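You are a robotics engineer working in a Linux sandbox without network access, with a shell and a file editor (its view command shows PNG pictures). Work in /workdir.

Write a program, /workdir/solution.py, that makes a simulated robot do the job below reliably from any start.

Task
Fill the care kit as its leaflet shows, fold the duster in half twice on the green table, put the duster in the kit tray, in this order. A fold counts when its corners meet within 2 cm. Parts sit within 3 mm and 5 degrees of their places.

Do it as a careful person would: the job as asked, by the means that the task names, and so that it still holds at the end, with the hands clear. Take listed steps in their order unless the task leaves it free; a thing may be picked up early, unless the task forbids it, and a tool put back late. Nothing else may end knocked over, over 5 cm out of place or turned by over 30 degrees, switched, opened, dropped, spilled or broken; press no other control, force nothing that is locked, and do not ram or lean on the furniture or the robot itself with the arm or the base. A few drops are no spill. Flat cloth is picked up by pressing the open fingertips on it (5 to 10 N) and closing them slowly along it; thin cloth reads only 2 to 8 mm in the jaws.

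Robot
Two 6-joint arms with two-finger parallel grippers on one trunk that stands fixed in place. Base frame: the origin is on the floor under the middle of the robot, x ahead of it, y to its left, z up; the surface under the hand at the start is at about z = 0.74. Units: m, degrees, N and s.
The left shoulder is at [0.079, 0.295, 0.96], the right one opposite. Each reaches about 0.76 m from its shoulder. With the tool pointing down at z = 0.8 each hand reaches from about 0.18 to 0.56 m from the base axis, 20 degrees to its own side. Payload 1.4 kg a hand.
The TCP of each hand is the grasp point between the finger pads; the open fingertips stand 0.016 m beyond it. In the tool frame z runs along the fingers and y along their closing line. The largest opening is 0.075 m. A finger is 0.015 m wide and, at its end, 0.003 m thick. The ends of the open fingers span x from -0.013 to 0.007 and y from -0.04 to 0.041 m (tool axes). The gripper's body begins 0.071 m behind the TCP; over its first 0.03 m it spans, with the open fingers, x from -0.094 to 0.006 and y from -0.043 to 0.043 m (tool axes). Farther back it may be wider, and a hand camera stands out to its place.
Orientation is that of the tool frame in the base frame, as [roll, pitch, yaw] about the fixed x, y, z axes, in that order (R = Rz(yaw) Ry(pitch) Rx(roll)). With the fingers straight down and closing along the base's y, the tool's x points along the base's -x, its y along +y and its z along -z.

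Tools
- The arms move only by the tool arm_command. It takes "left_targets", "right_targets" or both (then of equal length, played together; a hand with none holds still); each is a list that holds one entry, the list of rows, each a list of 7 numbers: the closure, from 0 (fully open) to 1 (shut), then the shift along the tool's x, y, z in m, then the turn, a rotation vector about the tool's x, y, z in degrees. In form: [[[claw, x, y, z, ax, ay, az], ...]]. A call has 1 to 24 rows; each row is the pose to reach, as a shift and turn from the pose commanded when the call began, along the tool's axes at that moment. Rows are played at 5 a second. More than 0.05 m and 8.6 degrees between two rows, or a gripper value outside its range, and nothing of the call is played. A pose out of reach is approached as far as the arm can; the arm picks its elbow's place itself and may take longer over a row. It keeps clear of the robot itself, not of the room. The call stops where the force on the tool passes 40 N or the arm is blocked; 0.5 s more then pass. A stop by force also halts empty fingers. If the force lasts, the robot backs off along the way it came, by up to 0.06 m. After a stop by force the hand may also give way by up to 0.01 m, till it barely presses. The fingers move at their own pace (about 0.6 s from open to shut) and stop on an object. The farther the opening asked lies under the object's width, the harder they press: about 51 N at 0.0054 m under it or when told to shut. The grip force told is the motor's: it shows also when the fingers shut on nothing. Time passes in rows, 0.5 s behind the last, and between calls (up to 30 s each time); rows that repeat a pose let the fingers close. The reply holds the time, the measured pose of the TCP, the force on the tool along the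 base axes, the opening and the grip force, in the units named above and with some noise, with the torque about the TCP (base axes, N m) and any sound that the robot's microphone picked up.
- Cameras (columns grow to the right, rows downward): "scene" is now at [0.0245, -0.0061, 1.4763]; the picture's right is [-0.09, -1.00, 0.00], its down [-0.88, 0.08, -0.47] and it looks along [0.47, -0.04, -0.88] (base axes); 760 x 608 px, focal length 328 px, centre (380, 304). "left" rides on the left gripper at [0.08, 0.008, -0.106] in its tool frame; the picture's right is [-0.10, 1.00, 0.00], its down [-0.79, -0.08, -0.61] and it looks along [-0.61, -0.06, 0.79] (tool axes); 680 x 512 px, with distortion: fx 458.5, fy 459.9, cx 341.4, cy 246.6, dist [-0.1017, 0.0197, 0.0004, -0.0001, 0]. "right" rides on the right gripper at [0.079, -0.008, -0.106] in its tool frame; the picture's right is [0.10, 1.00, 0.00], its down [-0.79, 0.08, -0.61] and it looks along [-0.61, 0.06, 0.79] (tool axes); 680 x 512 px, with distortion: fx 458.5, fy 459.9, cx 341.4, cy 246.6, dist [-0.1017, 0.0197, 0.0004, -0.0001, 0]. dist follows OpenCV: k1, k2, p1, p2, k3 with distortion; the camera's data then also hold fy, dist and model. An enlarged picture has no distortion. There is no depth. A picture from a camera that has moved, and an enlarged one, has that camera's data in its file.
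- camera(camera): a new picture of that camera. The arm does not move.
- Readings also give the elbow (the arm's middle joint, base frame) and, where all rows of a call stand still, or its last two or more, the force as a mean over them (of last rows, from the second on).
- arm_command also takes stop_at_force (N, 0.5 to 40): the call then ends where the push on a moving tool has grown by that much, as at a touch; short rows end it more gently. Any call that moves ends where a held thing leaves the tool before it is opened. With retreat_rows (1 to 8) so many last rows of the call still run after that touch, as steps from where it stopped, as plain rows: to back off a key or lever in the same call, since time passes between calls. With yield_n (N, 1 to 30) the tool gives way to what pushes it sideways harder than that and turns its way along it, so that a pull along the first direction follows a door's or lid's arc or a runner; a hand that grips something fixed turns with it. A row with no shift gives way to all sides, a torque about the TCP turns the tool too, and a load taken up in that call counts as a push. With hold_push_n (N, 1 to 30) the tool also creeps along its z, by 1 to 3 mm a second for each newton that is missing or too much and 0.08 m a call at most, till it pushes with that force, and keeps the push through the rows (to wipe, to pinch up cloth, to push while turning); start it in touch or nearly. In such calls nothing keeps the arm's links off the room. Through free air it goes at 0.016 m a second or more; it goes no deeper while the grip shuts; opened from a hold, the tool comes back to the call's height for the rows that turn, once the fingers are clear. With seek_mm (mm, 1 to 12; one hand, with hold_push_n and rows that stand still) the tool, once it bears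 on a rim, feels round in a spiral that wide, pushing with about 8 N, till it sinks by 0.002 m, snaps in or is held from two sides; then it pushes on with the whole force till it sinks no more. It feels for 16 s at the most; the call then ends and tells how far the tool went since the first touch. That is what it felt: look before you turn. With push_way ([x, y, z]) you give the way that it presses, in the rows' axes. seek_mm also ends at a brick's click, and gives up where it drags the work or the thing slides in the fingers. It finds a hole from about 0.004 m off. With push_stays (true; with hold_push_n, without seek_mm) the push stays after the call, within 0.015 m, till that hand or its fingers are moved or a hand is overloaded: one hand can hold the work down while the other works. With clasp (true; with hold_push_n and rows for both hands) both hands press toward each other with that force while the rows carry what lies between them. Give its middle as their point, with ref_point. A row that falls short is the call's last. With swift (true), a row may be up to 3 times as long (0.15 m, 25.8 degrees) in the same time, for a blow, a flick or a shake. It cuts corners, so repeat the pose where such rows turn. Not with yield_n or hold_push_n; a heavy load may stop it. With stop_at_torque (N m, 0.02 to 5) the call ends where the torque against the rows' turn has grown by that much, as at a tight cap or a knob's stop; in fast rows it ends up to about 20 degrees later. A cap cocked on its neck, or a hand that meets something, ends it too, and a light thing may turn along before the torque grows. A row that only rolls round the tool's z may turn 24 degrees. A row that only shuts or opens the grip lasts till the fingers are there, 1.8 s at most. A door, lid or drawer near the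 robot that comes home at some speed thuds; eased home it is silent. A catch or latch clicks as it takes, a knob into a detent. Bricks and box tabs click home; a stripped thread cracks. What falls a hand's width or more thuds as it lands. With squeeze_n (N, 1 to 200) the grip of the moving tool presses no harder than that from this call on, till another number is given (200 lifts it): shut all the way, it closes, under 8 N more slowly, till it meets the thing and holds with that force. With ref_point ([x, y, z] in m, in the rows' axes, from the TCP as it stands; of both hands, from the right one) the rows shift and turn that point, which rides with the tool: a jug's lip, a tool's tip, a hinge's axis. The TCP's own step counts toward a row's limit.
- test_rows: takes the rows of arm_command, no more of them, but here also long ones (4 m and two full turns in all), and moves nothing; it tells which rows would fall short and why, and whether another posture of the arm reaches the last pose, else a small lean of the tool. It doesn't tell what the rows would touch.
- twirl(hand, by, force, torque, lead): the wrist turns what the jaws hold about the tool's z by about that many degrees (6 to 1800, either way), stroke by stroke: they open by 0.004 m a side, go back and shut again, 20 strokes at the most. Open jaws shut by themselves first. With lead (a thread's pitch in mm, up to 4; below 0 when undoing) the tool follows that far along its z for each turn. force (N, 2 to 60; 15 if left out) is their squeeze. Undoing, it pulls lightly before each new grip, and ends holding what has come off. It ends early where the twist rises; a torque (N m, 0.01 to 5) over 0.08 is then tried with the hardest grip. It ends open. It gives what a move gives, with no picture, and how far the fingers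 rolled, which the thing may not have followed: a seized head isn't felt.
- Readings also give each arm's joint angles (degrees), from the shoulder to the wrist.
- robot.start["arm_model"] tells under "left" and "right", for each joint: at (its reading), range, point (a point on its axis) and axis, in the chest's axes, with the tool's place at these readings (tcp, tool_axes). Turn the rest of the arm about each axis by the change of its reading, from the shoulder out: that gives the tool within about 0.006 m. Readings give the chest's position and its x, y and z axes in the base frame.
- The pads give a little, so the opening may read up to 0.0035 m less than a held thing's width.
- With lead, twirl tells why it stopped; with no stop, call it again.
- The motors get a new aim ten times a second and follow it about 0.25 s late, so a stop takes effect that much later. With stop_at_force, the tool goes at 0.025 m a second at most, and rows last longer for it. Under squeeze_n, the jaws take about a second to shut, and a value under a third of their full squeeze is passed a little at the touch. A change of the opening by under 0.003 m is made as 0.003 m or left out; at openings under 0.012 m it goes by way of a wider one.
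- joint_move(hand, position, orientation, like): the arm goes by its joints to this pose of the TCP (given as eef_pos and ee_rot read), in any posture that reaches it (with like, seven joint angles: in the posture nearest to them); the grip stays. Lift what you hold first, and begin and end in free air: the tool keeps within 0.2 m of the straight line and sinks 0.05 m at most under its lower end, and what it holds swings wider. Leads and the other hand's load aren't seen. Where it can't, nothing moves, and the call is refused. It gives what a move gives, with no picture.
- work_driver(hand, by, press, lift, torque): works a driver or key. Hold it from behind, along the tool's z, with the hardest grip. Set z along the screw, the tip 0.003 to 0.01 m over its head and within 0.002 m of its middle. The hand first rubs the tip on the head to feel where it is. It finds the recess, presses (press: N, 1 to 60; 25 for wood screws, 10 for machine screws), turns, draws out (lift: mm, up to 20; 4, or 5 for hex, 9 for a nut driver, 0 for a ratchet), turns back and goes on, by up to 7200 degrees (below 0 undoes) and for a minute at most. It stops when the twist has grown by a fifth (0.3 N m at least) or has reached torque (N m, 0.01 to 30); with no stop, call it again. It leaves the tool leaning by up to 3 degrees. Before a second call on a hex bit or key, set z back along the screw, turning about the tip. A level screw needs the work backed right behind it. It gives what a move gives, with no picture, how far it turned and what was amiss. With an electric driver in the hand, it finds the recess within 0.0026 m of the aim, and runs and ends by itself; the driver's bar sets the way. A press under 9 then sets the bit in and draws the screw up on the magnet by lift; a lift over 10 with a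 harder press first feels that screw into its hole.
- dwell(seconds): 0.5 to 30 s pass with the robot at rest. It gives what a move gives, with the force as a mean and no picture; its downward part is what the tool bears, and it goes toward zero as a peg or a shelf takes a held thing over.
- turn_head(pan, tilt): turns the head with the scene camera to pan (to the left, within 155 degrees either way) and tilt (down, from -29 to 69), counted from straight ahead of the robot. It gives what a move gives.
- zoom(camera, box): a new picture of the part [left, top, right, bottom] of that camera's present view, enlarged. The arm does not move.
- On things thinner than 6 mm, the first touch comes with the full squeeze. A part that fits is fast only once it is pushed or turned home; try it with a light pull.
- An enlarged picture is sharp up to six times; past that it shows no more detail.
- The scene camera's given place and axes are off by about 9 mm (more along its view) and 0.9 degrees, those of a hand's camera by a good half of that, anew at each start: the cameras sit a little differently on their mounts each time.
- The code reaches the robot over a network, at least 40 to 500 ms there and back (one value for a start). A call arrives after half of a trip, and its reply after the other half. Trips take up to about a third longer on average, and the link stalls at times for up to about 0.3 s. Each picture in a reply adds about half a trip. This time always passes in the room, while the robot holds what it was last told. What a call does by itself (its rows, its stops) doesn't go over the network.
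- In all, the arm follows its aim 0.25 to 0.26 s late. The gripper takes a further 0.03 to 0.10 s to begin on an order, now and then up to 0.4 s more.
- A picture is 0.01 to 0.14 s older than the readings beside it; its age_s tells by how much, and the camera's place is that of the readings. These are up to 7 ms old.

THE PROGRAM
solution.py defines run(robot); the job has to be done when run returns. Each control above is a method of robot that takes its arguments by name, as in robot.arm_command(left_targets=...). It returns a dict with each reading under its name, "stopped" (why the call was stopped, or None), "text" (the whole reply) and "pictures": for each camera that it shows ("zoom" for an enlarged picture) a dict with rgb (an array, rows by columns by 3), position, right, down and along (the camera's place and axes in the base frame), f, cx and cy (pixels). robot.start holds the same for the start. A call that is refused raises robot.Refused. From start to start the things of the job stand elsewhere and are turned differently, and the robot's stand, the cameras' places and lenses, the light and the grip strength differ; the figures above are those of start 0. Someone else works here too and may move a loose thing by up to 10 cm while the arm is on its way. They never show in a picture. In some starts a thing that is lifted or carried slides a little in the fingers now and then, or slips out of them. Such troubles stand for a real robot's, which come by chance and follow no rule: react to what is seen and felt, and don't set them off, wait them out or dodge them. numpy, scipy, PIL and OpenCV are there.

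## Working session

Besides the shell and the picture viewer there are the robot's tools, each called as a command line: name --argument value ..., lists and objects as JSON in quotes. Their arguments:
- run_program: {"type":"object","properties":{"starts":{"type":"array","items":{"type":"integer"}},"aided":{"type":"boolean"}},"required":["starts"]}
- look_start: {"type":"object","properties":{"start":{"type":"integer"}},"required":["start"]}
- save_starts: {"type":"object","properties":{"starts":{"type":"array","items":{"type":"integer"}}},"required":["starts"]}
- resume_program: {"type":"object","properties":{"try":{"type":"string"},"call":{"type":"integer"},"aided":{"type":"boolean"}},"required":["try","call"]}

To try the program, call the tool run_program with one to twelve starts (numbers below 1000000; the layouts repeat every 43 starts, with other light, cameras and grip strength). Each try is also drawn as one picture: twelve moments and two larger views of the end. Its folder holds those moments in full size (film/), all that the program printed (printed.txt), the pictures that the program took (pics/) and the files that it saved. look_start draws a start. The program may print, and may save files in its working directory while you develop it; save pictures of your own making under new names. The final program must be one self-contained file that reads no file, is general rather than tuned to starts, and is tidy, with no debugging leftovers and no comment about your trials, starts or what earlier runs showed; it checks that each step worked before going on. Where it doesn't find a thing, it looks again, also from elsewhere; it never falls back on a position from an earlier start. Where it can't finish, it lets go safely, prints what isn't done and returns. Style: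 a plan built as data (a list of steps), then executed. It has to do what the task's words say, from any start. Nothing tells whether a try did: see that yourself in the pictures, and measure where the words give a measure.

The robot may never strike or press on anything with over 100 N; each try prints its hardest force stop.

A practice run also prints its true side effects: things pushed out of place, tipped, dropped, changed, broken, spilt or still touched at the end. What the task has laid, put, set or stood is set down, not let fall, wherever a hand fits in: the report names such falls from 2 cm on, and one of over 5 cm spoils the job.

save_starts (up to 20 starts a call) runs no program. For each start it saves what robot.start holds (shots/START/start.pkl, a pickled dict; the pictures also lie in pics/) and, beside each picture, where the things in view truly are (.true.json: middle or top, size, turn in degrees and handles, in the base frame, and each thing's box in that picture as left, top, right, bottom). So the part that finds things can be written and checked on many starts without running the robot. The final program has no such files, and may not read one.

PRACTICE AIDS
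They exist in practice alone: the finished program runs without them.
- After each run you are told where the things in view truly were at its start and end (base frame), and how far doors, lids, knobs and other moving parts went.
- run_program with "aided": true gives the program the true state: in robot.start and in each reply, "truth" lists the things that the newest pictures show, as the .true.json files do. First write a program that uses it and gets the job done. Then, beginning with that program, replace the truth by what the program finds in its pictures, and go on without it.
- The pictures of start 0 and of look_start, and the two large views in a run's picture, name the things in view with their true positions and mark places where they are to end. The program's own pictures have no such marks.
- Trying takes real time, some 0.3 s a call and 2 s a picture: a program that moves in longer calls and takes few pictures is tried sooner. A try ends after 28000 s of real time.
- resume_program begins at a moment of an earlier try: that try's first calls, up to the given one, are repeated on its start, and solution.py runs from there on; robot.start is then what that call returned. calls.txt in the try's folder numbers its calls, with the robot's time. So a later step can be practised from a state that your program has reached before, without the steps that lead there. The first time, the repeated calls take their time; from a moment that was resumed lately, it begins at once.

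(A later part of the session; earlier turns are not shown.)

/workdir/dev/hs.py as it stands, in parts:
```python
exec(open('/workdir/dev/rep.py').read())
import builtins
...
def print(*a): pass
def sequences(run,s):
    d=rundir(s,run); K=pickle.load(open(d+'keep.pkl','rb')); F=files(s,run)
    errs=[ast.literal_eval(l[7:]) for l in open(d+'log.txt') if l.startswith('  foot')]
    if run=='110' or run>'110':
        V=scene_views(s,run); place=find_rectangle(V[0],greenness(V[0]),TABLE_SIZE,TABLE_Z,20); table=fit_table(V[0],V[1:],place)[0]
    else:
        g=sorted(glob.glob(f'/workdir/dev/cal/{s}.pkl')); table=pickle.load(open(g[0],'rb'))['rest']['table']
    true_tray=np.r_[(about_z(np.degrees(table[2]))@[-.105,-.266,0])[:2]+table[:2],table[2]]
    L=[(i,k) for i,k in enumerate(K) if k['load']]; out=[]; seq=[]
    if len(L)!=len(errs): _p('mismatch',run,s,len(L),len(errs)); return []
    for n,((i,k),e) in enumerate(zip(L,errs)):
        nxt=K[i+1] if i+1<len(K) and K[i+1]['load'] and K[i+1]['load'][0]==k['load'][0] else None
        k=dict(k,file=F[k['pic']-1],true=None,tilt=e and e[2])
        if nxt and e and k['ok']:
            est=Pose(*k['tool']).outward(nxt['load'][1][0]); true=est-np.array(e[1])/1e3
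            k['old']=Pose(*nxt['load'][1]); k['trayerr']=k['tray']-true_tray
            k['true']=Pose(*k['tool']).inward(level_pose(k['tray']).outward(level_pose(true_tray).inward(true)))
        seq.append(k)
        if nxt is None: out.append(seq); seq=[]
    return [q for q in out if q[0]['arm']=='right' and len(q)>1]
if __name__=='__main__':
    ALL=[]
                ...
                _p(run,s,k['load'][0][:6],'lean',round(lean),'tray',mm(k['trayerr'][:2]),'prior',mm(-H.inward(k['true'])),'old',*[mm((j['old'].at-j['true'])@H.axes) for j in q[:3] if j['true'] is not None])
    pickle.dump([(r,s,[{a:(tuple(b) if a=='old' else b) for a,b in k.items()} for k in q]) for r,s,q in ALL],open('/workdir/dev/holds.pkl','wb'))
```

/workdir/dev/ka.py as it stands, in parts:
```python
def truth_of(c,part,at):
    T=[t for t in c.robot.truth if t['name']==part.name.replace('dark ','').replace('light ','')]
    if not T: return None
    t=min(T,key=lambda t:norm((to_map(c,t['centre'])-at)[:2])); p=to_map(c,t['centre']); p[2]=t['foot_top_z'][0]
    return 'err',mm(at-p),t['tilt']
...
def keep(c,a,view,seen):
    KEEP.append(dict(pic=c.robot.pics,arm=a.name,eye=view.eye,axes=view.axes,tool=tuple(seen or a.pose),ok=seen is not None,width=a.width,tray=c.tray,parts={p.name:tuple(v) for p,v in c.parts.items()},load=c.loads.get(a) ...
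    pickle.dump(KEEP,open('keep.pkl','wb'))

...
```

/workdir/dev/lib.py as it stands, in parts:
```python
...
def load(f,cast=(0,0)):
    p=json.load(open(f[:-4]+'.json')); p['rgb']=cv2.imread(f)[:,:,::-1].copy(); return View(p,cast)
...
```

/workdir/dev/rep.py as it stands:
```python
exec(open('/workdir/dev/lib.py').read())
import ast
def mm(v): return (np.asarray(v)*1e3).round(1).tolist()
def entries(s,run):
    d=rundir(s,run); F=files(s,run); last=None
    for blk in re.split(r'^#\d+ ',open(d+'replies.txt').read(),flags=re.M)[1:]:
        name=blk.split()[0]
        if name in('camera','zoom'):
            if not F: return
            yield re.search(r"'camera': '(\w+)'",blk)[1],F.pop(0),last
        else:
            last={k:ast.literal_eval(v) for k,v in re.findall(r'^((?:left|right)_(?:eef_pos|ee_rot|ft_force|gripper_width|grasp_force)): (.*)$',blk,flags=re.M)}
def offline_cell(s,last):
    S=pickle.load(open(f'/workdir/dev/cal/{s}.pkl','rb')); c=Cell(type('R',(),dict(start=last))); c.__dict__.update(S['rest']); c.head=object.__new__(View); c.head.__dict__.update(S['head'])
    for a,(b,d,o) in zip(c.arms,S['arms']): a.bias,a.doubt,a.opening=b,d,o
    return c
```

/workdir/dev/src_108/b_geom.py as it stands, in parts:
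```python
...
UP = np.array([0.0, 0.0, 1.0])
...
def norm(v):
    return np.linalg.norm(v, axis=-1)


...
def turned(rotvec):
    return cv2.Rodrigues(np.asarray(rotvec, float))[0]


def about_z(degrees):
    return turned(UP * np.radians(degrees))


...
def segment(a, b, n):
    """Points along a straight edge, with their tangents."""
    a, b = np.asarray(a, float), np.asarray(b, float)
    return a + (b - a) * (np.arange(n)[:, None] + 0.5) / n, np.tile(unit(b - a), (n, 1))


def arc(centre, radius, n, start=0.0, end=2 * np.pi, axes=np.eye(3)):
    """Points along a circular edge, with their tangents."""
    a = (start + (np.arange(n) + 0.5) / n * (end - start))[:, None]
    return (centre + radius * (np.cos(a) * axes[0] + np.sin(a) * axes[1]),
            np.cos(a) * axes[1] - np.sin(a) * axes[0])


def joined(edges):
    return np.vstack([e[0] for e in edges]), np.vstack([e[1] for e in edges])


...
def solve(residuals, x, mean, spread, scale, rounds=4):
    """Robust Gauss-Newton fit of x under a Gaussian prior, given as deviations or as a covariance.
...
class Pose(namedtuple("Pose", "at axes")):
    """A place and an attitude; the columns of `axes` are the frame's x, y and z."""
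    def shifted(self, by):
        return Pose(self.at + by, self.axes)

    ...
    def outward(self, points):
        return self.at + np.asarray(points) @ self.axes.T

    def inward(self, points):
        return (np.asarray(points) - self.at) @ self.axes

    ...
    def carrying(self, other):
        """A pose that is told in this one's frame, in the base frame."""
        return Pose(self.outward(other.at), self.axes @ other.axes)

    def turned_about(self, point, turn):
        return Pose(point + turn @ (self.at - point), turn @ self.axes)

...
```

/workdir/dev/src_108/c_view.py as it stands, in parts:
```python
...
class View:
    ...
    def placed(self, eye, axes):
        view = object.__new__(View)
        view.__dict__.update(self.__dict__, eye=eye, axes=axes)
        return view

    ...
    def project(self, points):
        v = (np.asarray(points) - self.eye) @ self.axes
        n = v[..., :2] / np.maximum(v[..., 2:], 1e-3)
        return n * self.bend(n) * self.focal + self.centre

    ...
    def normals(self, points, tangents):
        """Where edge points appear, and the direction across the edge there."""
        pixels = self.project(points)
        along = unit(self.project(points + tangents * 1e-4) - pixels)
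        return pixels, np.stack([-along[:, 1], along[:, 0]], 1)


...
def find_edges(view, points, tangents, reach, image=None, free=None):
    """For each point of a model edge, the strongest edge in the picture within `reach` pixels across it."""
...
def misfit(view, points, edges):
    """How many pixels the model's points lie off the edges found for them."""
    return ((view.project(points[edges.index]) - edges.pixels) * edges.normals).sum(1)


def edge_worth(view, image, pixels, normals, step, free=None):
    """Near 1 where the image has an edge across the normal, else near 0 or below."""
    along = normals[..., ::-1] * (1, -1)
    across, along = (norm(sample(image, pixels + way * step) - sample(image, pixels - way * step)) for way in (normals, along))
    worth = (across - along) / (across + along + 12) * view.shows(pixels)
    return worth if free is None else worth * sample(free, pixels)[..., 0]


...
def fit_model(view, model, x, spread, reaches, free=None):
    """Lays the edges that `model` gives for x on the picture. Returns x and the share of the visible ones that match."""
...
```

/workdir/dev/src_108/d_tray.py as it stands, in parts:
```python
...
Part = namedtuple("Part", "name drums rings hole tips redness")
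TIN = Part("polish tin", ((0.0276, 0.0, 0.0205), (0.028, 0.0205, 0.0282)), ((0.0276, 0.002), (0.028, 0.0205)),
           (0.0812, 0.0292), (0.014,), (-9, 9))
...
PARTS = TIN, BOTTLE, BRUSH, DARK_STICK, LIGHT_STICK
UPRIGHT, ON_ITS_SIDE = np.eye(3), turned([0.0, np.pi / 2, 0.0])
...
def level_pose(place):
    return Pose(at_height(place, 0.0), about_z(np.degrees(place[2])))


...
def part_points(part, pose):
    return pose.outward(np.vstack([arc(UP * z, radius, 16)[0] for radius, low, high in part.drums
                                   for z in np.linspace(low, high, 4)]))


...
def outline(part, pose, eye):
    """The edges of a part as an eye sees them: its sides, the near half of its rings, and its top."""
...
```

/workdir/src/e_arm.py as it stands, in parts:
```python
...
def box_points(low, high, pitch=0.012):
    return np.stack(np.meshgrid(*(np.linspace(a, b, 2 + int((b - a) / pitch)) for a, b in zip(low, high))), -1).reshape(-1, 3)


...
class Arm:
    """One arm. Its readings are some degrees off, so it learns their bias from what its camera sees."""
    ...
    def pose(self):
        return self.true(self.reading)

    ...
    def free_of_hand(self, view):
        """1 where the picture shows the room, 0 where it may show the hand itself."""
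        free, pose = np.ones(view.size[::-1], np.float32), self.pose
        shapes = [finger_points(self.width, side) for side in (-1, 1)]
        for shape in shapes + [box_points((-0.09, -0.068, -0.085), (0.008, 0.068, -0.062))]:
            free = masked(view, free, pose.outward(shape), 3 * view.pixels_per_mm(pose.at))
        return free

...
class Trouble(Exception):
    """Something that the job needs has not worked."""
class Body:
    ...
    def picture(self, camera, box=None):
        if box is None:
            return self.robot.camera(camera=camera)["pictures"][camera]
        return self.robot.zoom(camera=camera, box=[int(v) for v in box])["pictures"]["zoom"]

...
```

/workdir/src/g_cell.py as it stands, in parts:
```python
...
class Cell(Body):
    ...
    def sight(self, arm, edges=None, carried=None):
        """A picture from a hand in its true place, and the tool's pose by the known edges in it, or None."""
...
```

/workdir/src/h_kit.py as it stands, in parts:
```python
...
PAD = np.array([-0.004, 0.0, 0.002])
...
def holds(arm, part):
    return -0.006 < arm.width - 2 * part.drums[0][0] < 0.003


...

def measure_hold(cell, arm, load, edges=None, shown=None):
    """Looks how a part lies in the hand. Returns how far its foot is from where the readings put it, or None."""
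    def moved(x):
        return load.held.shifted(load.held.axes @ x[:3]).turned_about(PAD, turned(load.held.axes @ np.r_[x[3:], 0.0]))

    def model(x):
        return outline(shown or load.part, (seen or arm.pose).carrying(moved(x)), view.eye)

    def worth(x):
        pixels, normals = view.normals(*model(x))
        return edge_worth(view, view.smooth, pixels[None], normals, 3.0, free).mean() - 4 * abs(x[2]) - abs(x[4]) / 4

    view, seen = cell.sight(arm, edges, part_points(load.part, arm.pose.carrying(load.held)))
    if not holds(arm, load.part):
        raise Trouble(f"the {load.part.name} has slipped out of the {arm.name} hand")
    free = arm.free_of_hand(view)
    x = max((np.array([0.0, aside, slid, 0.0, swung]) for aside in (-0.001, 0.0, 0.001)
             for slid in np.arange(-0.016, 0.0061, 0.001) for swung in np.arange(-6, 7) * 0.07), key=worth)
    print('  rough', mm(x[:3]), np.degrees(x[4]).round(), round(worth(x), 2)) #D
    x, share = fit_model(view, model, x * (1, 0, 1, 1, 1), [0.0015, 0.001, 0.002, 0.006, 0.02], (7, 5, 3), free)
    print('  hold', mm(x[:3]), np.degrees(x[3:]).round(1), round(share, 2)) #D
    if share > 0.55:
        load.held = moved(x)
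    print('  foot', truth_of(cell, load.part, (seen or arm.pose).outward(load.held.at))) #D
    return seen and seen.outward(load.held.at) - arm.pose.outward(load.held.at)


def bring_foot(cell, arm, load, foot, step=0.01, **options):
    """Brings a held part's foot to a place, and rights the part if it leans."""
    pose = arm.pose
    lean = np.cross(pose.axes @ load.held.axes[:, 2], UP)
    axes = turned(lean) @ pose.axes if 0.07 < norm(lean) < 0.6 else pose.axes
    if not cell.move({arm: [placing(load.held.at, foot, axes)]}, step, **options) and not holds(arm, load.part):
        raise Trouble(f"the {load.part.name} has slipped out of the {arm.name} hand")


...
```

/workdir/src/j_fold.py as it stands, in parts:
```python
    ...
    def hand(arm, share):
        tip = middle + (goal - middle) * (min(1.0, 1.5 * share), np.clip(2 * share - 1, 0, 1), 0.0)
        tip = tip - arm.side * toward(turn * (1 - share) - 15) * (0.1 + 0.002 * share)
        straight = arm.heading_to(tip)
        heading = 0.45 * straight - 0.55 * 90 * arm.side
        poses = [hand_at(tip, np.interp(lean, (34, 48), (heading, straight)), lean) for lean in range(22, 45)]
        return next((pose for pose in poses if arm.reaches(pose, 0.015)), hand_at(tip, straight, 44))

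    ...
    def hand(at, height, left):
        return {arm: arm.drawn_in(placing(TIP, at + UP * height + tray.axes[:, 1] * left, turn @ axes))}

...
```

```bash
cd /workdir && for d in runs/06[0-3]_start* runs/110_start*; do awk -v D=${d##*/} '/grasp /{g=$2" "$3} /gripped/{n=0} /  down|seek/{n=9} /  rough/{r=$0} /  hold/{h=$0} /  foot/{n++; t=$NF+0; s=h; gsub(/[\[\],]/," ",s); split(s,a," "); if(n<4 && (t>2 || a[4]<-3 || a[4]>3)) print D, g, n, r, h, $0}' $d/log.txt; done | sed 's/  */ /g; s/, /,/g' | cut -c1-170; grep -h "left the tool" runs/06[0-3]_start*/replies.txt runs/110_start*/replies.txt | wc -l; sed -n '/STEP calibrate the right/,/STEP seat the polish/p' runs/110_start44/log.txt | grep -v 'match\|learn' | cut -c1-120 | head -32
```

```text
060_start11 right polish 1 hold [0.8,-0.1,-18.4] [ 0. -0.5] 0.39 0.22 foot [0.5,-0.2,41.6] ('err',[-3.4,1.7,-2.4],1)
060_start30 right polish 1 hold [-0.3,-0.3,-8.7] [ 0.1 -12.1] 0.5 0.34 foot [8.9,3.7,34.4] ('err',[9.3,3.4,-5.6],0)
060_start30 right polish 2 hold [0.6,0.3,0.5] [0.3 0.1] 0.55 0.39 foot [4.8,2.7,26.2] ('err',[6.3,2.3,-2.8],6)
060_start33 right polish 2 hold [3.4,0.5,-9.0] [ 0.1 -7.2] 0.45 0.33 foot [2.4,1.0,6.5] ('err',[8.0,2.4,-1.5],5)
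062_start0 right polish 1 rough [0.0,0.0,1.0] 0.0 0.4 hold [0.1,-0.9,1.1] [ 0.7 -0.1] 0.9 foot ('err',[-0.1,1.1,3.5],3)
062_start0 right polish 2 rough [0.0,0.0,0.0] 0.0 0.42 hold [0.1,-0.1,-0.1] [0.6 0.2] 0.8 foot ('err',[-0.5,1.0,4.0],3)
062_start0 left dark 1 rough [0.0,0.0,4.0] 0.0 0.37 hold [1.6,-0.0,4.0] [ 0.1 -1.1] 0.96 foot ('err',[2.2,-2.4,-1.3],1)
062_start14 left dark 1 rough [0.0,0.0,6.0] -4.0 0.32 hold [2.2,-0.3,6.5] [-0.1 -2.8] 1.0 foot ('err',[2.2,-2.6,-1.0],1)
062_start30 left dark 1 rough [0.0,0.0,-3.0] 0.0 0.29 hold [0.4,0.5,-4.3] [ 0.1 -0.4] 0.94 foot ('err',[2.1,0.9,-1.4],0)
062_start8 left polish 1 rough [0.0,0.0,-1.0] 0.0 0.42 hold [-0.5,-0.3,-0.5] [-0.6 -2. ] 0.87 foot ('err',[0.8,-0.8,2.3],4)
062_start8 right oil 1 rough [0.0,1.0,-1.0] 0.0 0.37 hold [2.4,0.6,-3.5] [0.1 1.5] 0.88 foot ('err',[1.6,1.7,-2.0],0)
063_start0 left oil 1 rough [0.0,0.0,-2.0] 0.0 0.43 hold [2.3,-0.0,-3.4] [0.1 1.1] 0.9 foot ('err',[2.2,-0.8,-3.5],1)
063_start0 left buffing 1 rough [0.0,-1.0,-7.0] 0.0 0.36 hold [-5.8,-0.4,-4.3] [0.2 0.7] 0.94 foot ('err',[2.8,-3.2,-1.4],1)
063_start11 right polish 1 rough [0.0,-1.0,6.0] 0.0 0.38 hold [2.4,-0.4,4.5] [ 0.1 -0.7] 0.86 foot ('err',[1.0,0.8,1.5],1)
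063_start11 right dark 1 rough [0.0,-1.0,4.0] 16.0 0.26 hold [1.4,-1.0,3.0] [-0.2 15.9] 0.72 foot ('err',[-3.9,11.8,7.5],25)
063_start11 right dark 2 rough [0.0,0.0,1.0] 0.0 0.26 hold [0.7,0.0,0.1] [-0.1 -0.3] 0.58 foot ('err',[-2.3,5.2,4.9],10)
063_start11 right dark 3 rough [0.0,1.0,0.0] 0.0 0.23 hold [0.2,0.6,-0.1] [0.1 0.4] 0.63 foot ('err',[-1.6,5.9,3.9],9)
063_start14 left light 1 rough [0.0,1.0,-10.0] 0.0 0.2 hold [1.2,0.4,-11.7] [0.1 0.4] 0.71 foot ('err',[-0.1,0.6,-12.4],1)
063_start33 right light 2 rough [0.0,0.0,0.0] 0.0 0.24 hold [0.7,0.0,-0.3] [-0.1 0.3] 0.65 foot ('err',[-0.4,2.7,1.4],4)
063_start33 right light 3 rough [0.0,0.0,0.0] 0.0 0.27 hold [0.4,0.2,-0.2] [-0.1 0.2] 0.62 foot ('err',[-0.0,2.2,1.2],4)
063_start8 left oil 1 rough [0.0,-1.0,0.0] 0.0 0.35 hold [1.8,-0.9,1.0] [0. 1.] 0.75 foot ('err',[-25.4,-26.0,21.7],91)
063_start8 left oil 1 rough [0.0,1.0,-1.0] 0.0 0.26 hold [1.2,1.3,-1.5] [-0.3 1.7] 0.65 foot ('err',[-1.9,-0.4,1.2],5)
063_start8 right buffing 2 rough [0.0,0.0,-6.0] 0.0 0.23 hold [-0.6,-0.1,-5.1] [-0.1 -0.7] 0.63 foot ('err',[0.7,0.7,-5.6],0)
063_start8 right dark 1 rough [0.0,0.0,-3.0] 0.0 0.4 hold [-0.4,0.1,-3.2] [ 0.3 -0.9] 0.88 foot ('err',[1.1,-0.5,-1.1],1)
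063_start8 left light 1 rough [0.0,-1.0,1.0] 0.0 0.19 hold [0.8,0.4,1.7] [-0.3 -0.2] 0.45 foot ('err',[-16.5,-20.7,14.3],90)
063_start8 left light 1 rough [0.0,0.0,-4.0] -4.0 0.23 hold [1.7,-0.3,-3.5] [ 0.1 -3. ] 0.68 foot ('err',[-0.7,-2.1,0.8],7)
110_start48 left oil 1 rough [0.0,0.0,0.0] 0.0 0.42 hold [3.2,-0.1,-3.9] [-0.1 1.2] 0.93 foot ('err',[2.4,-3.2,-4.6],0)
110_start48 right oil 1 rough [0.0,-1.0,-1.0] 0.0 0.38 hold [2.7,-0.1,-3.2] [-0. 1.1] 0.82 foot ('err',[2.1,1.9,-2.2],0)
110_start54 right light 2 rough [0.0,0.0,1.0] 0.0 0.12 hold [0.4,0.2,0.4] [0.1 1.2] 0.42 foot ('err',[-0.3,3.0,2.7],4)
110_start54 right light 3 rough [0.0,0.0,0.0] 0.0 0.17 hold [1.4,0.3,-1.5] [0. 0.1] 0.57 foot ('err',[0.0,1.5,1.2],4)
110_start59 right polish 1 rough [0.0,-1.0,-11.0] -16.0 0.25 hold [1.1,0.5,-13.6] [ 0.1 -18.6] 0.56 foot ('err',[8.1,3.3,-10.5],0)
110_start59 right polish 2 rough [0.0,1.0,-4.0] 0.0 0.33 hold [1.6,0.2,-2.8] [0.1 0.1] 0.51 foot ('err',[11.3,4.2,1.7],12)
110_start59 right polish 3 rough [0.0,1.0,-5.0] 0.0 0.33 hold [2.0,0.7,-6.0] [0.1 0.4] 0.57 foot ('err',[-2.7,0.9,-11.1],12)
110_start70 left oil 1 rough [0.0,-1.0,-2.0] 0.0 0.41 hold [2.1,-0.7,-3.2] [-0.1 1. ] 0.95 foot ('err',[2.0,-0.5,-2.6],0)
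110_start70 right dark 1 rough [0.0,-1.0,-2.0] 0.0 0.39 hold [0.9,-0.9,-3.2] [-0.1 -1.1] 0.77 foot ('err',[1.8,-0.0,-0.9],0)
110_start85 right light 2 rough [0.0,0.0,1.0] 0.0 0.27 hold [-0.3,0.1,0.4] [-0. 0.3] 0.79 foot ('err',[-0.1,2.4,0.1],3)
110_start85 right light 3 rough [0.0,1.0,-1.0] 0.0 0.23 hold [-1.4,0.2,-0.1] [-0.1 1. ] 0.72 foot ('err',[-0.5,0.4,-0.0],4)
6
STEP calibrate the right arm 64
   find polish tin [580.3, -240.5, 745.0] 0.54 0.34
   sits polish tin [-12.5, 5.7, 0.0]
   find polish tin [693.0, 246.0, 740.0] 0.88 0.64
   find oil bottle [354.5, 231.9, 740.0] 0.76 0.55
   find buffing brush [426.3, 226.8, 740.0] 0.83 0.53
   find dark filler stick [421.8, 296.6, 740.0] 0.9 0.63
   find light filler stick [314.9, 280.8, 740.0] 0.88 0.56
  grasp left polish tin Grasp(turn=0, lean=39, tips=0.014) 11.4
   find polish tin [693.2, 245.9, 740.0] 0.89 0.58
  confirm ([0.2, -0.1, 0.0], ('err', [0.4, -0.2, 0.0], 0))
  confirm None
Trouble on the way to seat the polish tin: the polish tin is no longer where it was.
   find polish tin [580.4, -240.3, 745.0] 0.56 0.34
   sits polish tin [-12.4, 5.9, 0.0]
   find polish tin [749.2, 245.2, 740.0] 0.93 0.61
   find oil bottle [354.5, 231.9, 740.0] 0.77 0.54
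   find buffing brush [426.3, 226.8, 740.0] 0.8 0.54
   find dark filler stick [421.8, 296.6, 740.0] 0.88 0.63
   find light filler stick [314.9, 280.8, 740.0] 0.87 0.57
  grasp left polish tin Grasp(turn=0, lean=51, tips=0.014) -0.9
   find polish tin [749.5, 244.7, 740.0] 0.91 0.34
  confirm ([0.2, -0.5, 0.0], ('err', [-0.3, -0.4, 0.0], 0))
   find polish tin [750.7, 244.3, 740.0] 0.85 0.55
  confirm ([1.2, -0.4, 0.0], ('err', [1.0, -0.8, 0.0], 0))
  gripped [1.3, 0.6, 0.2] 54.5 34.4 None
Trouble on the way to seat the polish tin: the left hand was stopped: stopped in row 15 (left hand): the held thing left
   find polish tin [584.7, -242.6, 745.0] 0.59 0.33
   sits polish tin [-8.2, 3.6, 0.0]
   find polish tin [491.9, 72.4, 740.0] 0.97 0.76
   find oil bottle [354.5, 231.9, 740.0] 0.77 0.55
   find buffing brush [426.3, 226.8, 740.0] 0.81 0.54
```

```bash
cd /workdir && sed -i "s/g=sorted(glob.glob(f'\/workdir\/dev\/cal\/{s}.pkl'))/g=sorted(glob.glob(f'\/workdir\/dev\/cal\/{s}.pkl')+glob.glob(f'\/workdir\/dev\/cal\/{s}_*.pkl'))/" dev/hs.py && ls dev/cal runs/063_start0 && python3 - <<'E'
import pickle,glob
for r in ('062','063'):
    K=pickle.load(open(f'/workdir/runs/{r}_start0/keep.pkl','rb')); print(len(K),K[-1]['pic'],len(glob.glob(f'/workdir/runs/{r}_start0/pics/*.png')),K[-1].keys())
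E
```

```text
dev/cal:
0_145.pkl
10_131.pkl
14_145.pkl
22_146.pkl
28_138.pkl
9_120.pkl

runs/063_start0:
calls.txt
film
film.png
keep.pkl
log.txt
pics
printed.txt
replies.txt
solution.py
tags.txt
35 68 73 dict_keys(['pic', 'arm', 'eye', 'axes', 'tool', 'ok', 'width', 'tray', 'parts', 'load'])
28 61 64 dict_keys(['pic', 'arm', 'eye', 'axes', 'tool', 'ok', 'width', 'tray', 'parts', 'load'])
```

```bash
cd /workdir && python3 - <<'E'
s=open('dev/hs.py').read()
a=s.index("    else:\n        g=sorted"); b=s.index("    L=[(i,k)")
s=s[:a]+"        true_tray=np.r_[(about_z(np.degrees(table[2]))@[-.105,-.266,0])[:2]+table[:2],table[2]]\n    else: true_tray=[k for k in K if k['tray'] is not None][0]['tray']-(.0003,.0013,0)\n"+s[b:]
s=s.replace("k['true']=Pose(*k['tool']).inward(level_pose(k['tray']).outward(level_pose(true_tray).inward(true)))","k['true']=Pose(*k['tool']).inward(level_pose(k['tray']).outward(level_pose(true_tray).inward(true)) if norm(k['trayerr'][:2])<.003 else true+(.0003,.0013,0))")
open('dev/hs.py','w').write(s)
s=open('src/h_kit.py').read()
a=s.index("def measure_hold"); b=s.index("def bring_foot")
s=s[:a]+'''def fit_hold(view, tool, held, part, free):
    """A part's pose in the tool frame by a picture. It may have slid, or swung between the pads."""
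    def moved(x):
        return held.shifted(held.axes @ x[:3]).turned_about(PAD, turned(held.axes @ np.r_[x[3:], 0.0]))

    def model(x):
        return outline(part, tool.carrying(moved(x)), view.eye)

    def best_with(swing):
        points, tangents = model(np.array([0.0, 0.0, 0.0, 0.0, swing]))
        pixels = view.project(points + (shifts @ (tool.axes @ moved(np.array([0.0, 0.0, 0.0, 0.0, swing])).axes).T)[:, None])
        worth = edge_worth(view, view.smooth, pixels, view.normals(points, tangents)[1], 3.0, free).mean(1) - np.abs(shifts) @ (10, 0, 4)
        return worth.max() - abs(swing) / 2, np.r_[shifts[worth.argmax()], 0.0, swing]

    shifts = box_points((-0.006, -0.001, -0.02), (0.006, 0.001, 0.006), 0.00101)
    x = max(map(best_with, np.radians([0, -10, 10, -20, 20])), key=lambda option: option[0])[1]
    print('  rough', mm(x[:3]), np.degrees(x[4]).round()) #D
    x, share = fit_model(view, model, x * (1, 0, 1, 1, 1), [0.002, 0.001, 0.002, 0.006, 0.01 + abs(x[4]) / 5], (6, 4, 3), free)
    print('  hold', mm(x[:3]), np.degrees(x[3:]).round(1), round(share, 2)) #D
    return moved(x) if share > 0.55 else held


def measure_hold(cell, arm, load, edges=None):
    """Looks how a part lies in the hand. Returns how far its foot is from where the readings put it, or None."""
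    view, seen = cell.sight(arm, edges, part_points(load.part, arm.pose.carrying(load.held)))
    if not holds(arm, load.part):
        raise Trouble(f"the {load.part.name} has slipped out of the {arm.name} hand")
    load.held = fit_hold(view, seen or arm.pose, load.held, load.part, arm.free_of_hand(view))
    print('  foot', truth_of(cell, load.part, (seen or arm.pose).outward(load.held.at))) #D
    return seen and seen.outward(load.held.at) - arm.pose.outward(load.held.at)


'''+s[b:]
open('src/h_kit.py','w').write(s)
E
python3 dev/hs.py > /dev/null; cat > dev/he.py <<'E'
exec(open('/workdir/dev/rep.py').read())
import builtins
_p=builtins.print
def print(*a): pass
ALL=pickle.load(open('/workdir/dev/holds.pkl','rb')); CACHE={}
def prep(k):
    if k['file'] not in CACHE:
        v=load(k['file']).placed(k['eye'],k['axes']); T=Pose(*k['tool']); CACHE[k['file']]=v,T,Arm.free_of_hand(SimpleNamespace(pose=T,width=k['width']),v)
    return CACHE[k['file']]
def evaluate(part,show=False,model=None):
    E=[]
    for run,s,q in ALL:
        if q[0]['load'][0]!=part.name: continue
        H=H0=Pose(*q[0]['load'][1]); e=[]
        for k in q[:3]:
            if k['true'] is None or k['tilt']>4: break
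            v,T,free=prep(k); H=fit_hold(v,T,H,model or part,free); e.append((H.at-k['true'])@H0.axes)
        if e:
            E.append(e[-1])
            if show: _p(run,s,part.name[:6],'lean',round(np.degrees(np.arccos(-H0.axes[2,2]))),*[str(mm(x)).replace(' ','') for x in e],'swing',round(np.degrees(np.arcsin((H0.axes.T@H.axes)[0,2])),1))
    E=np.array(E); _p(part.name,len(E),'median',mm(np.median(E,0)),'sd',mm(E.std(0))); return E
if __name__=='__main__':
    t=time.time()
    for part in PARTS: evaluate(part,len(sys.argv)>1)
    _p(time.time()-t)
E
python3 dev/he.py v
```

```text
110 44 polish lean 21 [1.7,-0.4,0.9] [0.8,-0.2,1.6] [0.2,-0.9,2.3] swing -0.6
110 48 polish lean 15 [0.8,-0.4,1.1] [-0.1,-0.8,2.1] [-0.1,-0.9,1.6] swing 0.1
110 54 polish lean 18 [1.3,-0.1,0.8] [0.6,-0.5,1.9] swing -0.5
110 59 polish lean 10 [0.2,-0.9,2.1] swing -0.5
110 70 polish lean 18 [1.2,-0.1,0.8] [0.1,-1.0,2.5] swing -0.4
110 85 polish lean 39 [1.0,-0.6,1.2] [0.7,-0.9,2.0] swing -0.7
063 0 polish lean 12 [0.7,-0.2,1.2] [0.1,0.1,2.1] swing -0.9
063 8 polish lean 9 [0.1,-0.7,1.6] [-0.4,-0.4,1.8] swing -0.2
063 11 polish lean 18 [0.7,-0.5,1.5] [-0.7,-0.1,2.2] swing -0.3
063 14 polish lean 27 [-0.5,-0.3,1.2] [-1.0,-0.4,2.2] swing -0.3
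063 30 polish lean 12 [0.6,-0.3,2.1] [-0.1,-0.8,2.1] swing 0.2
063 33 polish lean 27 [1.2,-0.4,1.2] [-0.3,-0.3,2.1] [0.4,-0.2,2.0] swing -0.7
062 0 polish lean 12 [-0.4,-0.0,3.5] swing -0.1
062 8 polish lean 9 [-0.8,-0.8,1.5] swing -0.1
062 11 polish lean 18 [0.3,0.2,1.3] swing -0.2
062 14 polish lean 27 [-0.2,-0.4,1.6] swing -0.3
062 30 polish lean 12 [-0.3,-0.2,2.3] swing -0.1
062 33 polish lean 27 [0.3,-0.7,1.3] swing -0.6
polish tin 18 median [0.0, -0.5, 2.1] sd [0.5, 0.4, 0.5]
110 44 oil bo lean 21 [2.4,-0.5,-1.1] [1.9,-0.0,-0.8] swing 1.6
110 48 oil bo lean 15 [2.0,-0.6,-2.3] [1.8,-0.7,-1.8] swing 1.4
110 54 oil bo lean 21 [1.0,0.3,-0.5] [1.0,0.2,-0.6] swing 1.8
110 59 oil bo lean 12 [0.3,0.2,-2.3] [0.4,0.4,-2.5] swing 1.2
110 70 oil bo lean 21 [2.8,0.4,-0.7] [1.2,0.2,-0.6] swing 1.9
110 85 oil bo lean 36 [2.0,-0.0,0.1] [0.8,-0.6,-0.2] swing 2.0
063 0 oil bo lean 12 [2.4,0.0,-1.8] [2.2,0.4,-1.9] swing 1.2
063 8 oil bo lean 9 [1.6,-0.3,-2.2] [1.4,-0.6,-2.0] swing 1.5
063 11 oil bo lean 21 [2.1,0.5,-0.5] [1.6,0.1,-1.1] swing 1.5
063 14 oil bo lean 30 [1.2,-0.1,-0.5] [1.8,0.4,-0.3] swing 1.6
063 30 oil bo lean 12 [2.6,-1.0,-2.1] [2.2,-0.2,-1.9] swing 1.7
063 33 oil bo lean 33 [2.1,-0.3,-0.2] [0.8,-0.7,-0.1] [1.7,-0.1,0.5] swing 1.8
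062 0 oil bo lean 12 [2.2,0.7,-2.1] swing 1.0
062 8 oil bo lean 9 [1.2,-0.1,-1.9] swing 1.3
062 11 oil bo lean 21 [1.6,-0.4,-0.5] swing 1.3
062 14 oil bo lean 27 [2.2,0.6,-0.6] swing 1.2
062 30 oil bo lean 12 [1.9,-0.4,-1.8] swing 0.9
062 33 oil bo lean 33 [1.2,-0.5,-0.1] swing 1.3
oil bottle 18 median [1.6, -0.0, -1.0] sd [0.5, 0.4, 0.8]
110 44 buffin lean 36 [2.8,-0.1,-0.3] [2.3,0.3,-0.2] swing 0.1
110 48 buffin lean 33 [2.2,0.3,-0.3] [3.4,0.4,-0.6] swing -0.1
110 54 buffin lean 32 [2.9,0.4,-1.0] [3.0,0.8,-0.8] [3.0,0.5,0.1] swing 0.3
110 59 buffin lean 9 [1.5,-1.2,-1.6] [1.2,-1.5,-0.7] swing -0.1
110 70 buffin lean 38 [4.0,0.1,-0.3] [2.8,0.8,-0.1] [2.6,0.1,0.2] swing 0.4
110 85 buffin lean 42 [3.2,-0.6,0.2] [1.8,0.1,0.4] swing -0.1
063 0 buffin lean 12 [2.3,1.0,-0.5] [1.3,0.5,-0.9] swing -0.0
063 8 buffin lean 6 [1.8,-0.2,-1.5] [1.2,0.0,-0.7] swing -0.1
063 11 buffin lean 33 [2.4,0.4,0.0] [3.0,0.7,-0.5] [3.0,0.0,-0.7] swing -0.1
063 14 buffin lean 39 [2.6,-0.1,0.2] [1.8,0.8,-0.2] swing 0.2
063 30 buffin lean 9 [2.1,0.7,-0.5] [2.0,0.3,0.0] swing -0.1
063 33 buffin lean 42 [2.5,-0.1,-0.7] [2.2,0.2,0.3] swing 0.4
062 0 buffin lean 12 [1.1,0.8,-0.6] swing -0.4
062 8 buffin lean 6 [0.8,-0.4,-0.0] swing -0.3
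062 11 buffin lean 33 [2.5,0.5,-0.7] swing 0.0
062 14 buffin lean 39 [2.8,0.5,0.1] swing 0.1
062 30 buffin lean 9 [2.1,0.3,-0.4] swing -0.4
062 33 buffin lean 42 [2.4,0.7,-0.4] swing 0.2
buffing brush 18 median [2.1, 0.3, -0.3] sd [0.7, 0.5, 0.4]
110 44 dark f lean 29 [1.8,1.6,-0.7] [2.1,0.8,-0.4] [2.1,0.5,-0.6] swing -0.9
110 48 dark f lean 21 [1.4,0.2,-1.7] [2.5,0.2,-0.8] swing -0.4
110 54 dark f lean 27 [2.6,1.0,-1.0] [2.6,0.5,-1.4] [2.9,-0.1,-0.8] swing -1.3
110 70 dark f lean 30 [2.0,0.6,-1.1] [1.4,0.1,-0.8] [2.3,0.9,-1.0] swing -1.1
110 70 dark f lean 30 [1.4,1.1,-0.6] [1.8,0.4,-1.0] [1.8,0.2,-1.1] swing -0.9
110 85 dark f lean 44 [2.7,0.3,-0.6] [1.4,0.5,-0.7] swing -1.6
063 8 dark f lean 18 [2.1,0.1,-1.5] [1.6,-0.0,-0.9] swing -0.9
063 14 dark f lean 42 [1.4,0.1,-1.1] [1.3,-0.4,0.1] swing -1.5
063 30 dark f lean 9 [2.1,-0.3,-1.1] [1.5,0.6,-0.3] [1.3,0.7,-0.6] swing 0.2
063 33 dark f lean 41 [1.9,0.5,-0.6] [0.9,0.5,0.1] [-0.3,0.1,-0.2] swing -1.5
062 0 dark f lean 9 [0.9,-0.1,-0.3] swing -0.5
062 8 dark f lean 18 [1.5,0.5,-1.5] swing -0.6
062 11 dark f lean 24 [1.6,-0.1,-0.6] swing -0.2
062 14 dark f lean 42 [1.5,-0.2,-0.2] swing -0.8
062 30 dark f lean 9 [1.4,-0.6,-0.3] [1.1,-0.3,0.3] swing -0.8
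062 30 dark f lean 9 [1.2,-0.0,0.3] swing -0.3
062 33 dark f lean 44 [3.4,-2.1,-0.5] swing -0.8
dark filler stick 17 median [1.5, -0.0, -0.6] sd [0.8, 0.6, 0.5]
110 48 light  lean 27 [0.7,0.2,-0.6] [0.2,-0.6,-0.0] swing -1.1
110 54 light  lean 33 [1.5,0.0,-0.0] [-2.9,-0.5,1.7] [-4.5,-0.7,1.7] swing -0.2
110 54 light  lean 33 [0.9,0.1,-0.3] [-0.2,-0.0,0.7] swing -1.5
110 70 light  lean 33 [0.3,-0.2,0.4] [0.9,-0.5,-0.2] swing -0.6
110 85 light  lean 54 [2.9,-0.7,-0.3] [1.0,0.5,-0.1] [-0.0,-0.0,-0.3] swing -0.7
063 8 light  lean 9 [0.7,0.5,-0.4] [-0.1,-0.5,0.9] swing -0.9
063 11 light  lean 33 [0.5,0.6,0.1] [0.0,0.9,0.3] swing -1.1
063 14 light  lean 39 [0.8,-0.4,-0.1] [0.6,-0.3,-0.0] swing -1.2
063 30 light  lean 9 [0.8,0.4,-0.4] [0.3,-0.3,1.1] [0.3,0.9,0.6] swing -0.9
063 33 light  lean 42 [1.0,0.9,0.0] [-0.5,0.1,0.1] swing -1.7
062 0 light  lean 9 [0.5,0.5,-0.3] swing -0.6
062 8 light  lean 9 [0.1,0.7,-0.5] swing -0.4
062 30 light  lean 9 [0.9,0.1,-0.7] [1.1,0.4,0.1] swing -0.9
light filler stick 13 median [0.1, -0.0, 0.1] sd [1.3, 0.6, 0.6]
20.960082054138184
```

```bash
cd /workdir && cat > dev/hb.py <<'E'
exec(open('/workdir/dev/he.py').read().split("if __name__")[0])
def build(part,x):
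    n=3*len(part.drums); return part._replace(drums=tuple(map(tuple,x[:n].reshape(-1,3))),rings=tuple(map(tuple,x[n:].reshape(-1,2))))
def fixed_outline(part,base,pose,eye):
    local=pose.inward(eye); toward=np.arctan2(local[1],local[0]); half=np.arccos(min(base.drums[0][0]/norm(local[:2]),.9))
    edges=[arc(UP*z,r,7+int(b[0]*500),toward-.85*half,toward+.85*half) for (r,z),b in zip(part.rings,base.rings)]
    for (radius,low,high),b in zip(part.drums,base.drums):
        for a in (toward-half,toward+half):
            side=radius*np.array([np.cos(a),np.sin(a),0.]); edges.append(segment(side+UP*b[1],side+UP*b[2],2+int((b[2]-b[1])*300)))
    span=np.pi if local[2]>b[2] else half
    p,t=joined(edges+[arc(UP*high,radius,12+int(b[0]*800),toward-span,toward+span)]); return pose.outward(p),t@pose.axes.T
for part in PARTS:
    x0=np.r_[np.ravel(part.drums),np.ravel(part.rings)]; x=x0.copy(); D=[]
    for run,s,q in ALL:
        if q[0]['load'][0]!=part.name: continue
        for k in q[:2]:
            if k['true'] is None or k['tilt']>1: break
            v,T,free=prep(k); D.append((v,Pose(T.outward(k['true']),UPRIGHT),free))
    for reach in (8,6,4,4):
        F=[find_edges(v,*fixed_outline(build(part,x),part,P,v.eye),reach,free=free) for v,P,free in D]
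        x=solve(lambda x:np.concatenate([misfit(v,fixed_outline(build(part,x),part,P,v.eye)[0],f) for (v,P,_),f in zip(D,F)]),x,x0,np.full(len(x),.002),2.0)[0]
    _p(part.name,len(D),mm(x0),'\n   ',(x*1e3).round(2).tolist()); evaluate(part,False,build(part,x))
E
python3 dev/hb.py
```

```text
polish tin 28 [27.6, 0.0, 20.5, 28.0, 20.5, 28.2, 27.6, 2.0, 28.0, 20.5] 
    [26.46, 0.0, 20.5, 28.16, 20.5, 30.04, 27.62, 3.07, 27.39, 21.21]
polish tin 18 median [0.4, -0.5, -0.3] sd [1.2, 0.4, 0.9]
oil bottle 30 [17.0, 0.0, 50.0, 11.0, 63.6, 78.0, 17.0, 0.0, 17.0, 12.5, 17.0, 42.5] 
    [16.66, 0.0, 50.0, 10.93, 63.6, 78.14, 17.03, 1.61, 17.2, 14.44, 17.01, 44.34]
oil bottle 18 median [-0.0, -0.2, -0.2] sd [0.5, 0.4, 0.5]
buffing brush 30 [20.0, 0.0, 20.0, 18.5, 21.6, 38.0, 20.0, 0.0, 17.7, 21.6] 
    [19.79, 0.0, 20.0, 18.17, 21.6, 38.4, 19.56, 1.15, 17.3, 22.47]
buffing brush 18 median [-0.2, 0.2, 0.3] sd [0.6, 0.5, 0.5]
dark filler stick 25 [9.5, 0.0, 50.0, 9.5, 0.0, 9.5, 14.5, 9.5, 28.5] 
    [9.33, 0.0, 50.25, 8.99, 0.29, 9.32, 15.95, 9.13, 28.07]
dark filler stick 17 median [-0.1, -0.0, 0.2] sd [0.6, 0.6, 0.7]
light filler stick 18 [9.5, 0.0, 50.0, 9.5, 0.0, 9.5, 14.5, 9.5, 28.5] 
    [9.56, 0.0, 50.15, 9.55, 0.74, 9.75, 16.2, 9.82, 28.35]
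light filler stick 13 median [-0.3, -0.0, -0.1] sd [0.7, 0.5, 0.3]
```

```bash
cd /workdir && python3 - <<'E'
s=open('src/d_tray.py').read()
a=s.index("TIN = Part("); b=s.index("PARTS = ")
s=s[:a]+'''TIN = Part("polish tin", ((0.0274, 0.0, 0.0205), (0.0281, 0.0205, 0.03)), ((0.0276, 0.003), (0.0276, 0.0212)),
           (0.0812, 0.0292), (0.014,), (-9, 9))
BOTTLE = Part("oil bottle", ((0.0167, 0.0, 0.05), (0.011, 0.0636, 0.078)), ((0.017, 0.0016), (0.0172, 0.0144), (0.017, 0.0443)),
              (0.0217, 0.0188), (0.032, 0.024), (-9, 0.25))
BRUSH = Part("buffing brush", ((0.0198, 0.0, 0.02), (0.0182, 0.0216, 0.0384)), ((0.0196, 0.0011), (0.0173, 0.0225)),
             (-0.0299, 0.0217), (0.012,), (-9, 0.3))
DARK_STICK = Part("dark filler stick", ((0.0093, 0.0, 0.0502),), ((0.009, 0.0003), (0.0093, 0.016), (0.0091, 0.0281)),
                  (-0.0696, 0.0112), (0.028, 0.037), (0.28, 9))
LIGHT_STICK = Part("light filler stick", ((0.0095, 0.0, 0.0502),), ((0.0095, 0.0007), (0.0097, 0.0162), (0.0098, 0.0283)),
                   (-0.0994, 0.0112), (0.028, 0.037), (-0.15, 0.28))
'''+s[b:]
open('src/d_tray.py','w').write(s)
E
python3 dev/he.py v | grep 'polish\|median\|110 54 light'
```

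```text
110 44 polish lean 21 [2.9,-0.4,-1.5] [2.3,-0.2,-1.0] [2.2,-0.6,-0.6] swing -1.0
110 48 polish lean 15 [1.4,-0.2,-1.2] [0.4,-0.6,-0.1] [0.3,-0.8,-0.4] swing 0.2
110 54 polish lean 18 [2.2,0.0,-1.4] [1.3,-0.6,-0.3] swing -0.3
110 59 polish lean 10 [0.6,-0.7,-0.1] swing -0.4
110 70 polish lean 18 [0.9,-0.1,-0.7] [-0.0,-1.3,0.8] swing 0.2
110 85 polish lean 39 [1.7,-0.5,-0.6] [1.7,-0.7,0.1] swing -0.2
063 0 polish lean 12 [1.0,-0.2,-0.8] [0.8,0.1,-0.2] swing -0.8
063 8 polish lean 9 [0.6,-0.6,-0.6] [0.1,-0.3,-0.5] swing -0.2
063 11 polish lean 18 [1.6,-0.3,-0.8] [0.3,0.1,-0.2] swing -0.2
063 14 polish lean 27 [0.6,-0.0,-0.9] [-0.0,-0.1,0.1] swing 0.1
063 30 polish lean 12 [1.4,-0.2,-0.3] [0.7,-0.9,-0.3] swing 0.1
063 33 polish lean 27 [1.9,-0.2,-0.8] [0.3,0.1,0.2] [1.2,0.2,-0.0] swing -0.1
062 0 polish lean 12 [0.8,0.1,0.8] swing -0.3
062 8 polish lean 9 [-0.0,-0.7,-0.9] swing -0.2
062 11 polish lean 18 [1.1,0.1,-0.9] swing -0.2
062 14 polish lean 27 [0.5,-0.1,-0.4] swing 0.1
062 30 polish lean 12 [0.5,-0.4,-0.0] swing -0.2
062 33 polish lean 27 [1.0,-0.5,-0.6] swing -0.1
polish tin 18 median [0.7, -0.4, -0.2] sd [0.6, 0.4, 0.5]
oil bottle 18 median [-0.2, -0.2, -0.1] sd [0.5, 0.4, 0.5]
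buffing brush 18 median [-0.0, 0.2, 0.2] sd [0.6, 0.5, 0.5]
dark filler stick 17 median [-0.4, -0.1, 0.3] sd [0.6, 0.6, 0.8]
110 54 light  lean 33 [0.5,0.0,0.1] [-1.5,-0.4,1.1] [-1.1,-0.6,0.4] swing -0.6
110 54 light  lean 33 [-0.4,0.1,-0.0] [-0.9,-0.2,0.7] swing -0.4
light filler stick 13 median [-0.3, -0.0, 0.1] sd [0.6, 0.5, 0.3]
```

```bash
cd /workdir && sed -i 's/((0.0274, 0.0, 0.0205), (0.0281, 0.0205, 0.03)), ((0.0276, 0.003), (0.0276, 0.0212))/((0.0272, 0.0, 0.0205), (0.028, 0.0205, 0.03)), ((0.0274, 0.003), (0.0274, 0.0212))/' src/d_tray.py && python3 dev/he.py | head -1; cat runs/110_start*/log.txt runs/063_start*/log.txt | grep -B1 '   sits' | grep -v '^--' | awk '/find/{f=$(NF-1)" "$NF; next} /sits/{ if($NF!="False") print $2, f, $(NF-2) $(NF-1) $NF; f=""; next} {f=""}' | sort | awk '{printf "%s | ", $0; if(NR%4==0) print ""}'
```

```text
polish tin 18 median [0.1, -0.4, 0.2] sd [0.6, 0.4, 0.4]
buffing 0.67 0.47 [2.7,-0.7,0.0] | buffing 0.69 0.43 [0.1,1.0,0.0] | buffing 0.7 0.53 [-0.7,1.0,0.0] | buffing 0.72 0.52 [0.4,0.7,0.0] | 
buffing 0.74 0.47 [1.3,-2.0,0.0] | buffing 0.74 0.5 [0.7,-2.2,0.0] | buffing 0.74 0.52 [-0.2,-1.9,0.0] | buffing 0.75 0.54 [-0.7,-1.5,0.0] | 
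buffing 0.8 0.47 [1.2,1.8,0.0] | buffing 0.8 0.49 [-0.3,-0.3,0.0] | buffing 0.8 0.51 [-0.3,-2.1,0.0] | buffing 0.84 0.51 [1.5,-1.8,0.0] | 
dark 0.76 0.59 [-0.9,-0.3,0.0] | dark 0.78 0.6 [-1.3,1.1,0.0] | dark 0.78 0.62 [-0.7,1.2,0.0] | dark 0.78 0.63 [-1.5,1.1,0.0] | 
dark 0.81 0.59 [1.2,1.1,0.0] | dark 0.81 0.62 [-0.7,1.2,0.0] | dark 0.82 0.63 [-0.6,1.8,0.0] | dark 0.83 0.59 [0.7,1.9,0.0] | 
dark 0.83 0.6 [0.8,1.8,0.0] | light 0.73 0.48 [1.8,0.8,0.0] | light 0.73 0.51 [-1.7,0.4,0.0] | light 0.75 0.51 [-0.8,1.6,0.0] | 
light 0.75 0.54 [1.3,-1.2,0.0] | light 0.76 0.51 [-0.8,0.3,0.0] | light 0.76 0.51 [-1.2,0.7,0.0] | light 0.78 0.49 [-1.1,1.1,0.0] | 
light 0.79 0.5 [1.4,0.6,0.0] | light 0.81 0.54 [-0.6,0.3,0.0] | light 0.87 0.43 [-15.2,-6.5,0.0] | oil 0.59 0.52 [-0.8,1.7,0.0] | 
oil 0.6 0.53 [-0.3,2.1,0.0] | oil 0.61 0.57 [0.7,0.4,0.0] | oil 0.62 0.54 [0.6,-1.9,0.0] | oil 0.67 0.61 [1.6,-1.5,0.0] | 
oil 0.68 0.56 [0.2,-0.5,0.0] | oil 0.7 0.58 [0.5,-1.7,0.0] | oil 0.7 0.6 [0.1,-1.0,0.0] | oil 0.72 0.53 [0.1,-1.3,0.0] | 
oil 0.72 0.56 [0.1,-1.5,0.0] | oil 0.72 0.58 [0.3,-1.8,0.0] | oil 0.72 0.59 [-0.5,-1.7,0.0] | polish 0.51 0.33 [-13.4,2.3,0.0] | 
polish 0.54 0.34 [-12.5,5.7,0.0] | polish 0.54 0.35 [-13.1,6.0,0.0] | polish 0.54 0.36 [-7.4,3.2,0.0] | polish 0.55 0.36 [-12.5,5.0,0.0] | 
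polish 0.56 0.34 [-12.4,5.9,0.0] | polish 0.56 0.35 [-9.9,4.0,0.0] | polish 0.58 0.35 [-12.9,3.9,0.0] | polish 0.59 0.33 [-8.2,3.6,0.0] | 
polish 0.59 0.34 [-12.5,7.4,0.0] | polish 0.59 0.36 [-12.2,7.2,0.0] | polish 0.61 0.33 [-12.5,7.5,0.0] | polish 0.61 0.36 [-11.0,5.1,0.0] | 
polish 0.61 0.36 [-11.0,5.2,0.0] | polish 0.65 0.31 [-10.8,4.0,0.0] | polish 0.86 0.65 [3.0,-0.1,0.0] | polish 0.87 0.66 [0.1,-1.3,0.0] | 
polish 0.89 0.62 [2.0,0.1,0.0] | polish 0.89 0.65 [1.5,-1.0,0.0] | polish 0.89 0.65 [1.8,-0.1,0.0] | polish 0.89 0.7 [0.3,-0.6,0.0] | 
polish 0.9 0.64 [0.9,-0.1,0.0] | polish 0.92 0.61 [0.9,-0.3,0.0] | polish 0.92 0.66 [-1.0,0.5,0.0] | polish 0.92 0.67 [2.0,-1.8,0.0] | 
polish 0.93 0.65 [3.3,0.3,0.0] | polish 0.96 0.61 [2.0,0.4,0.0] | 
```

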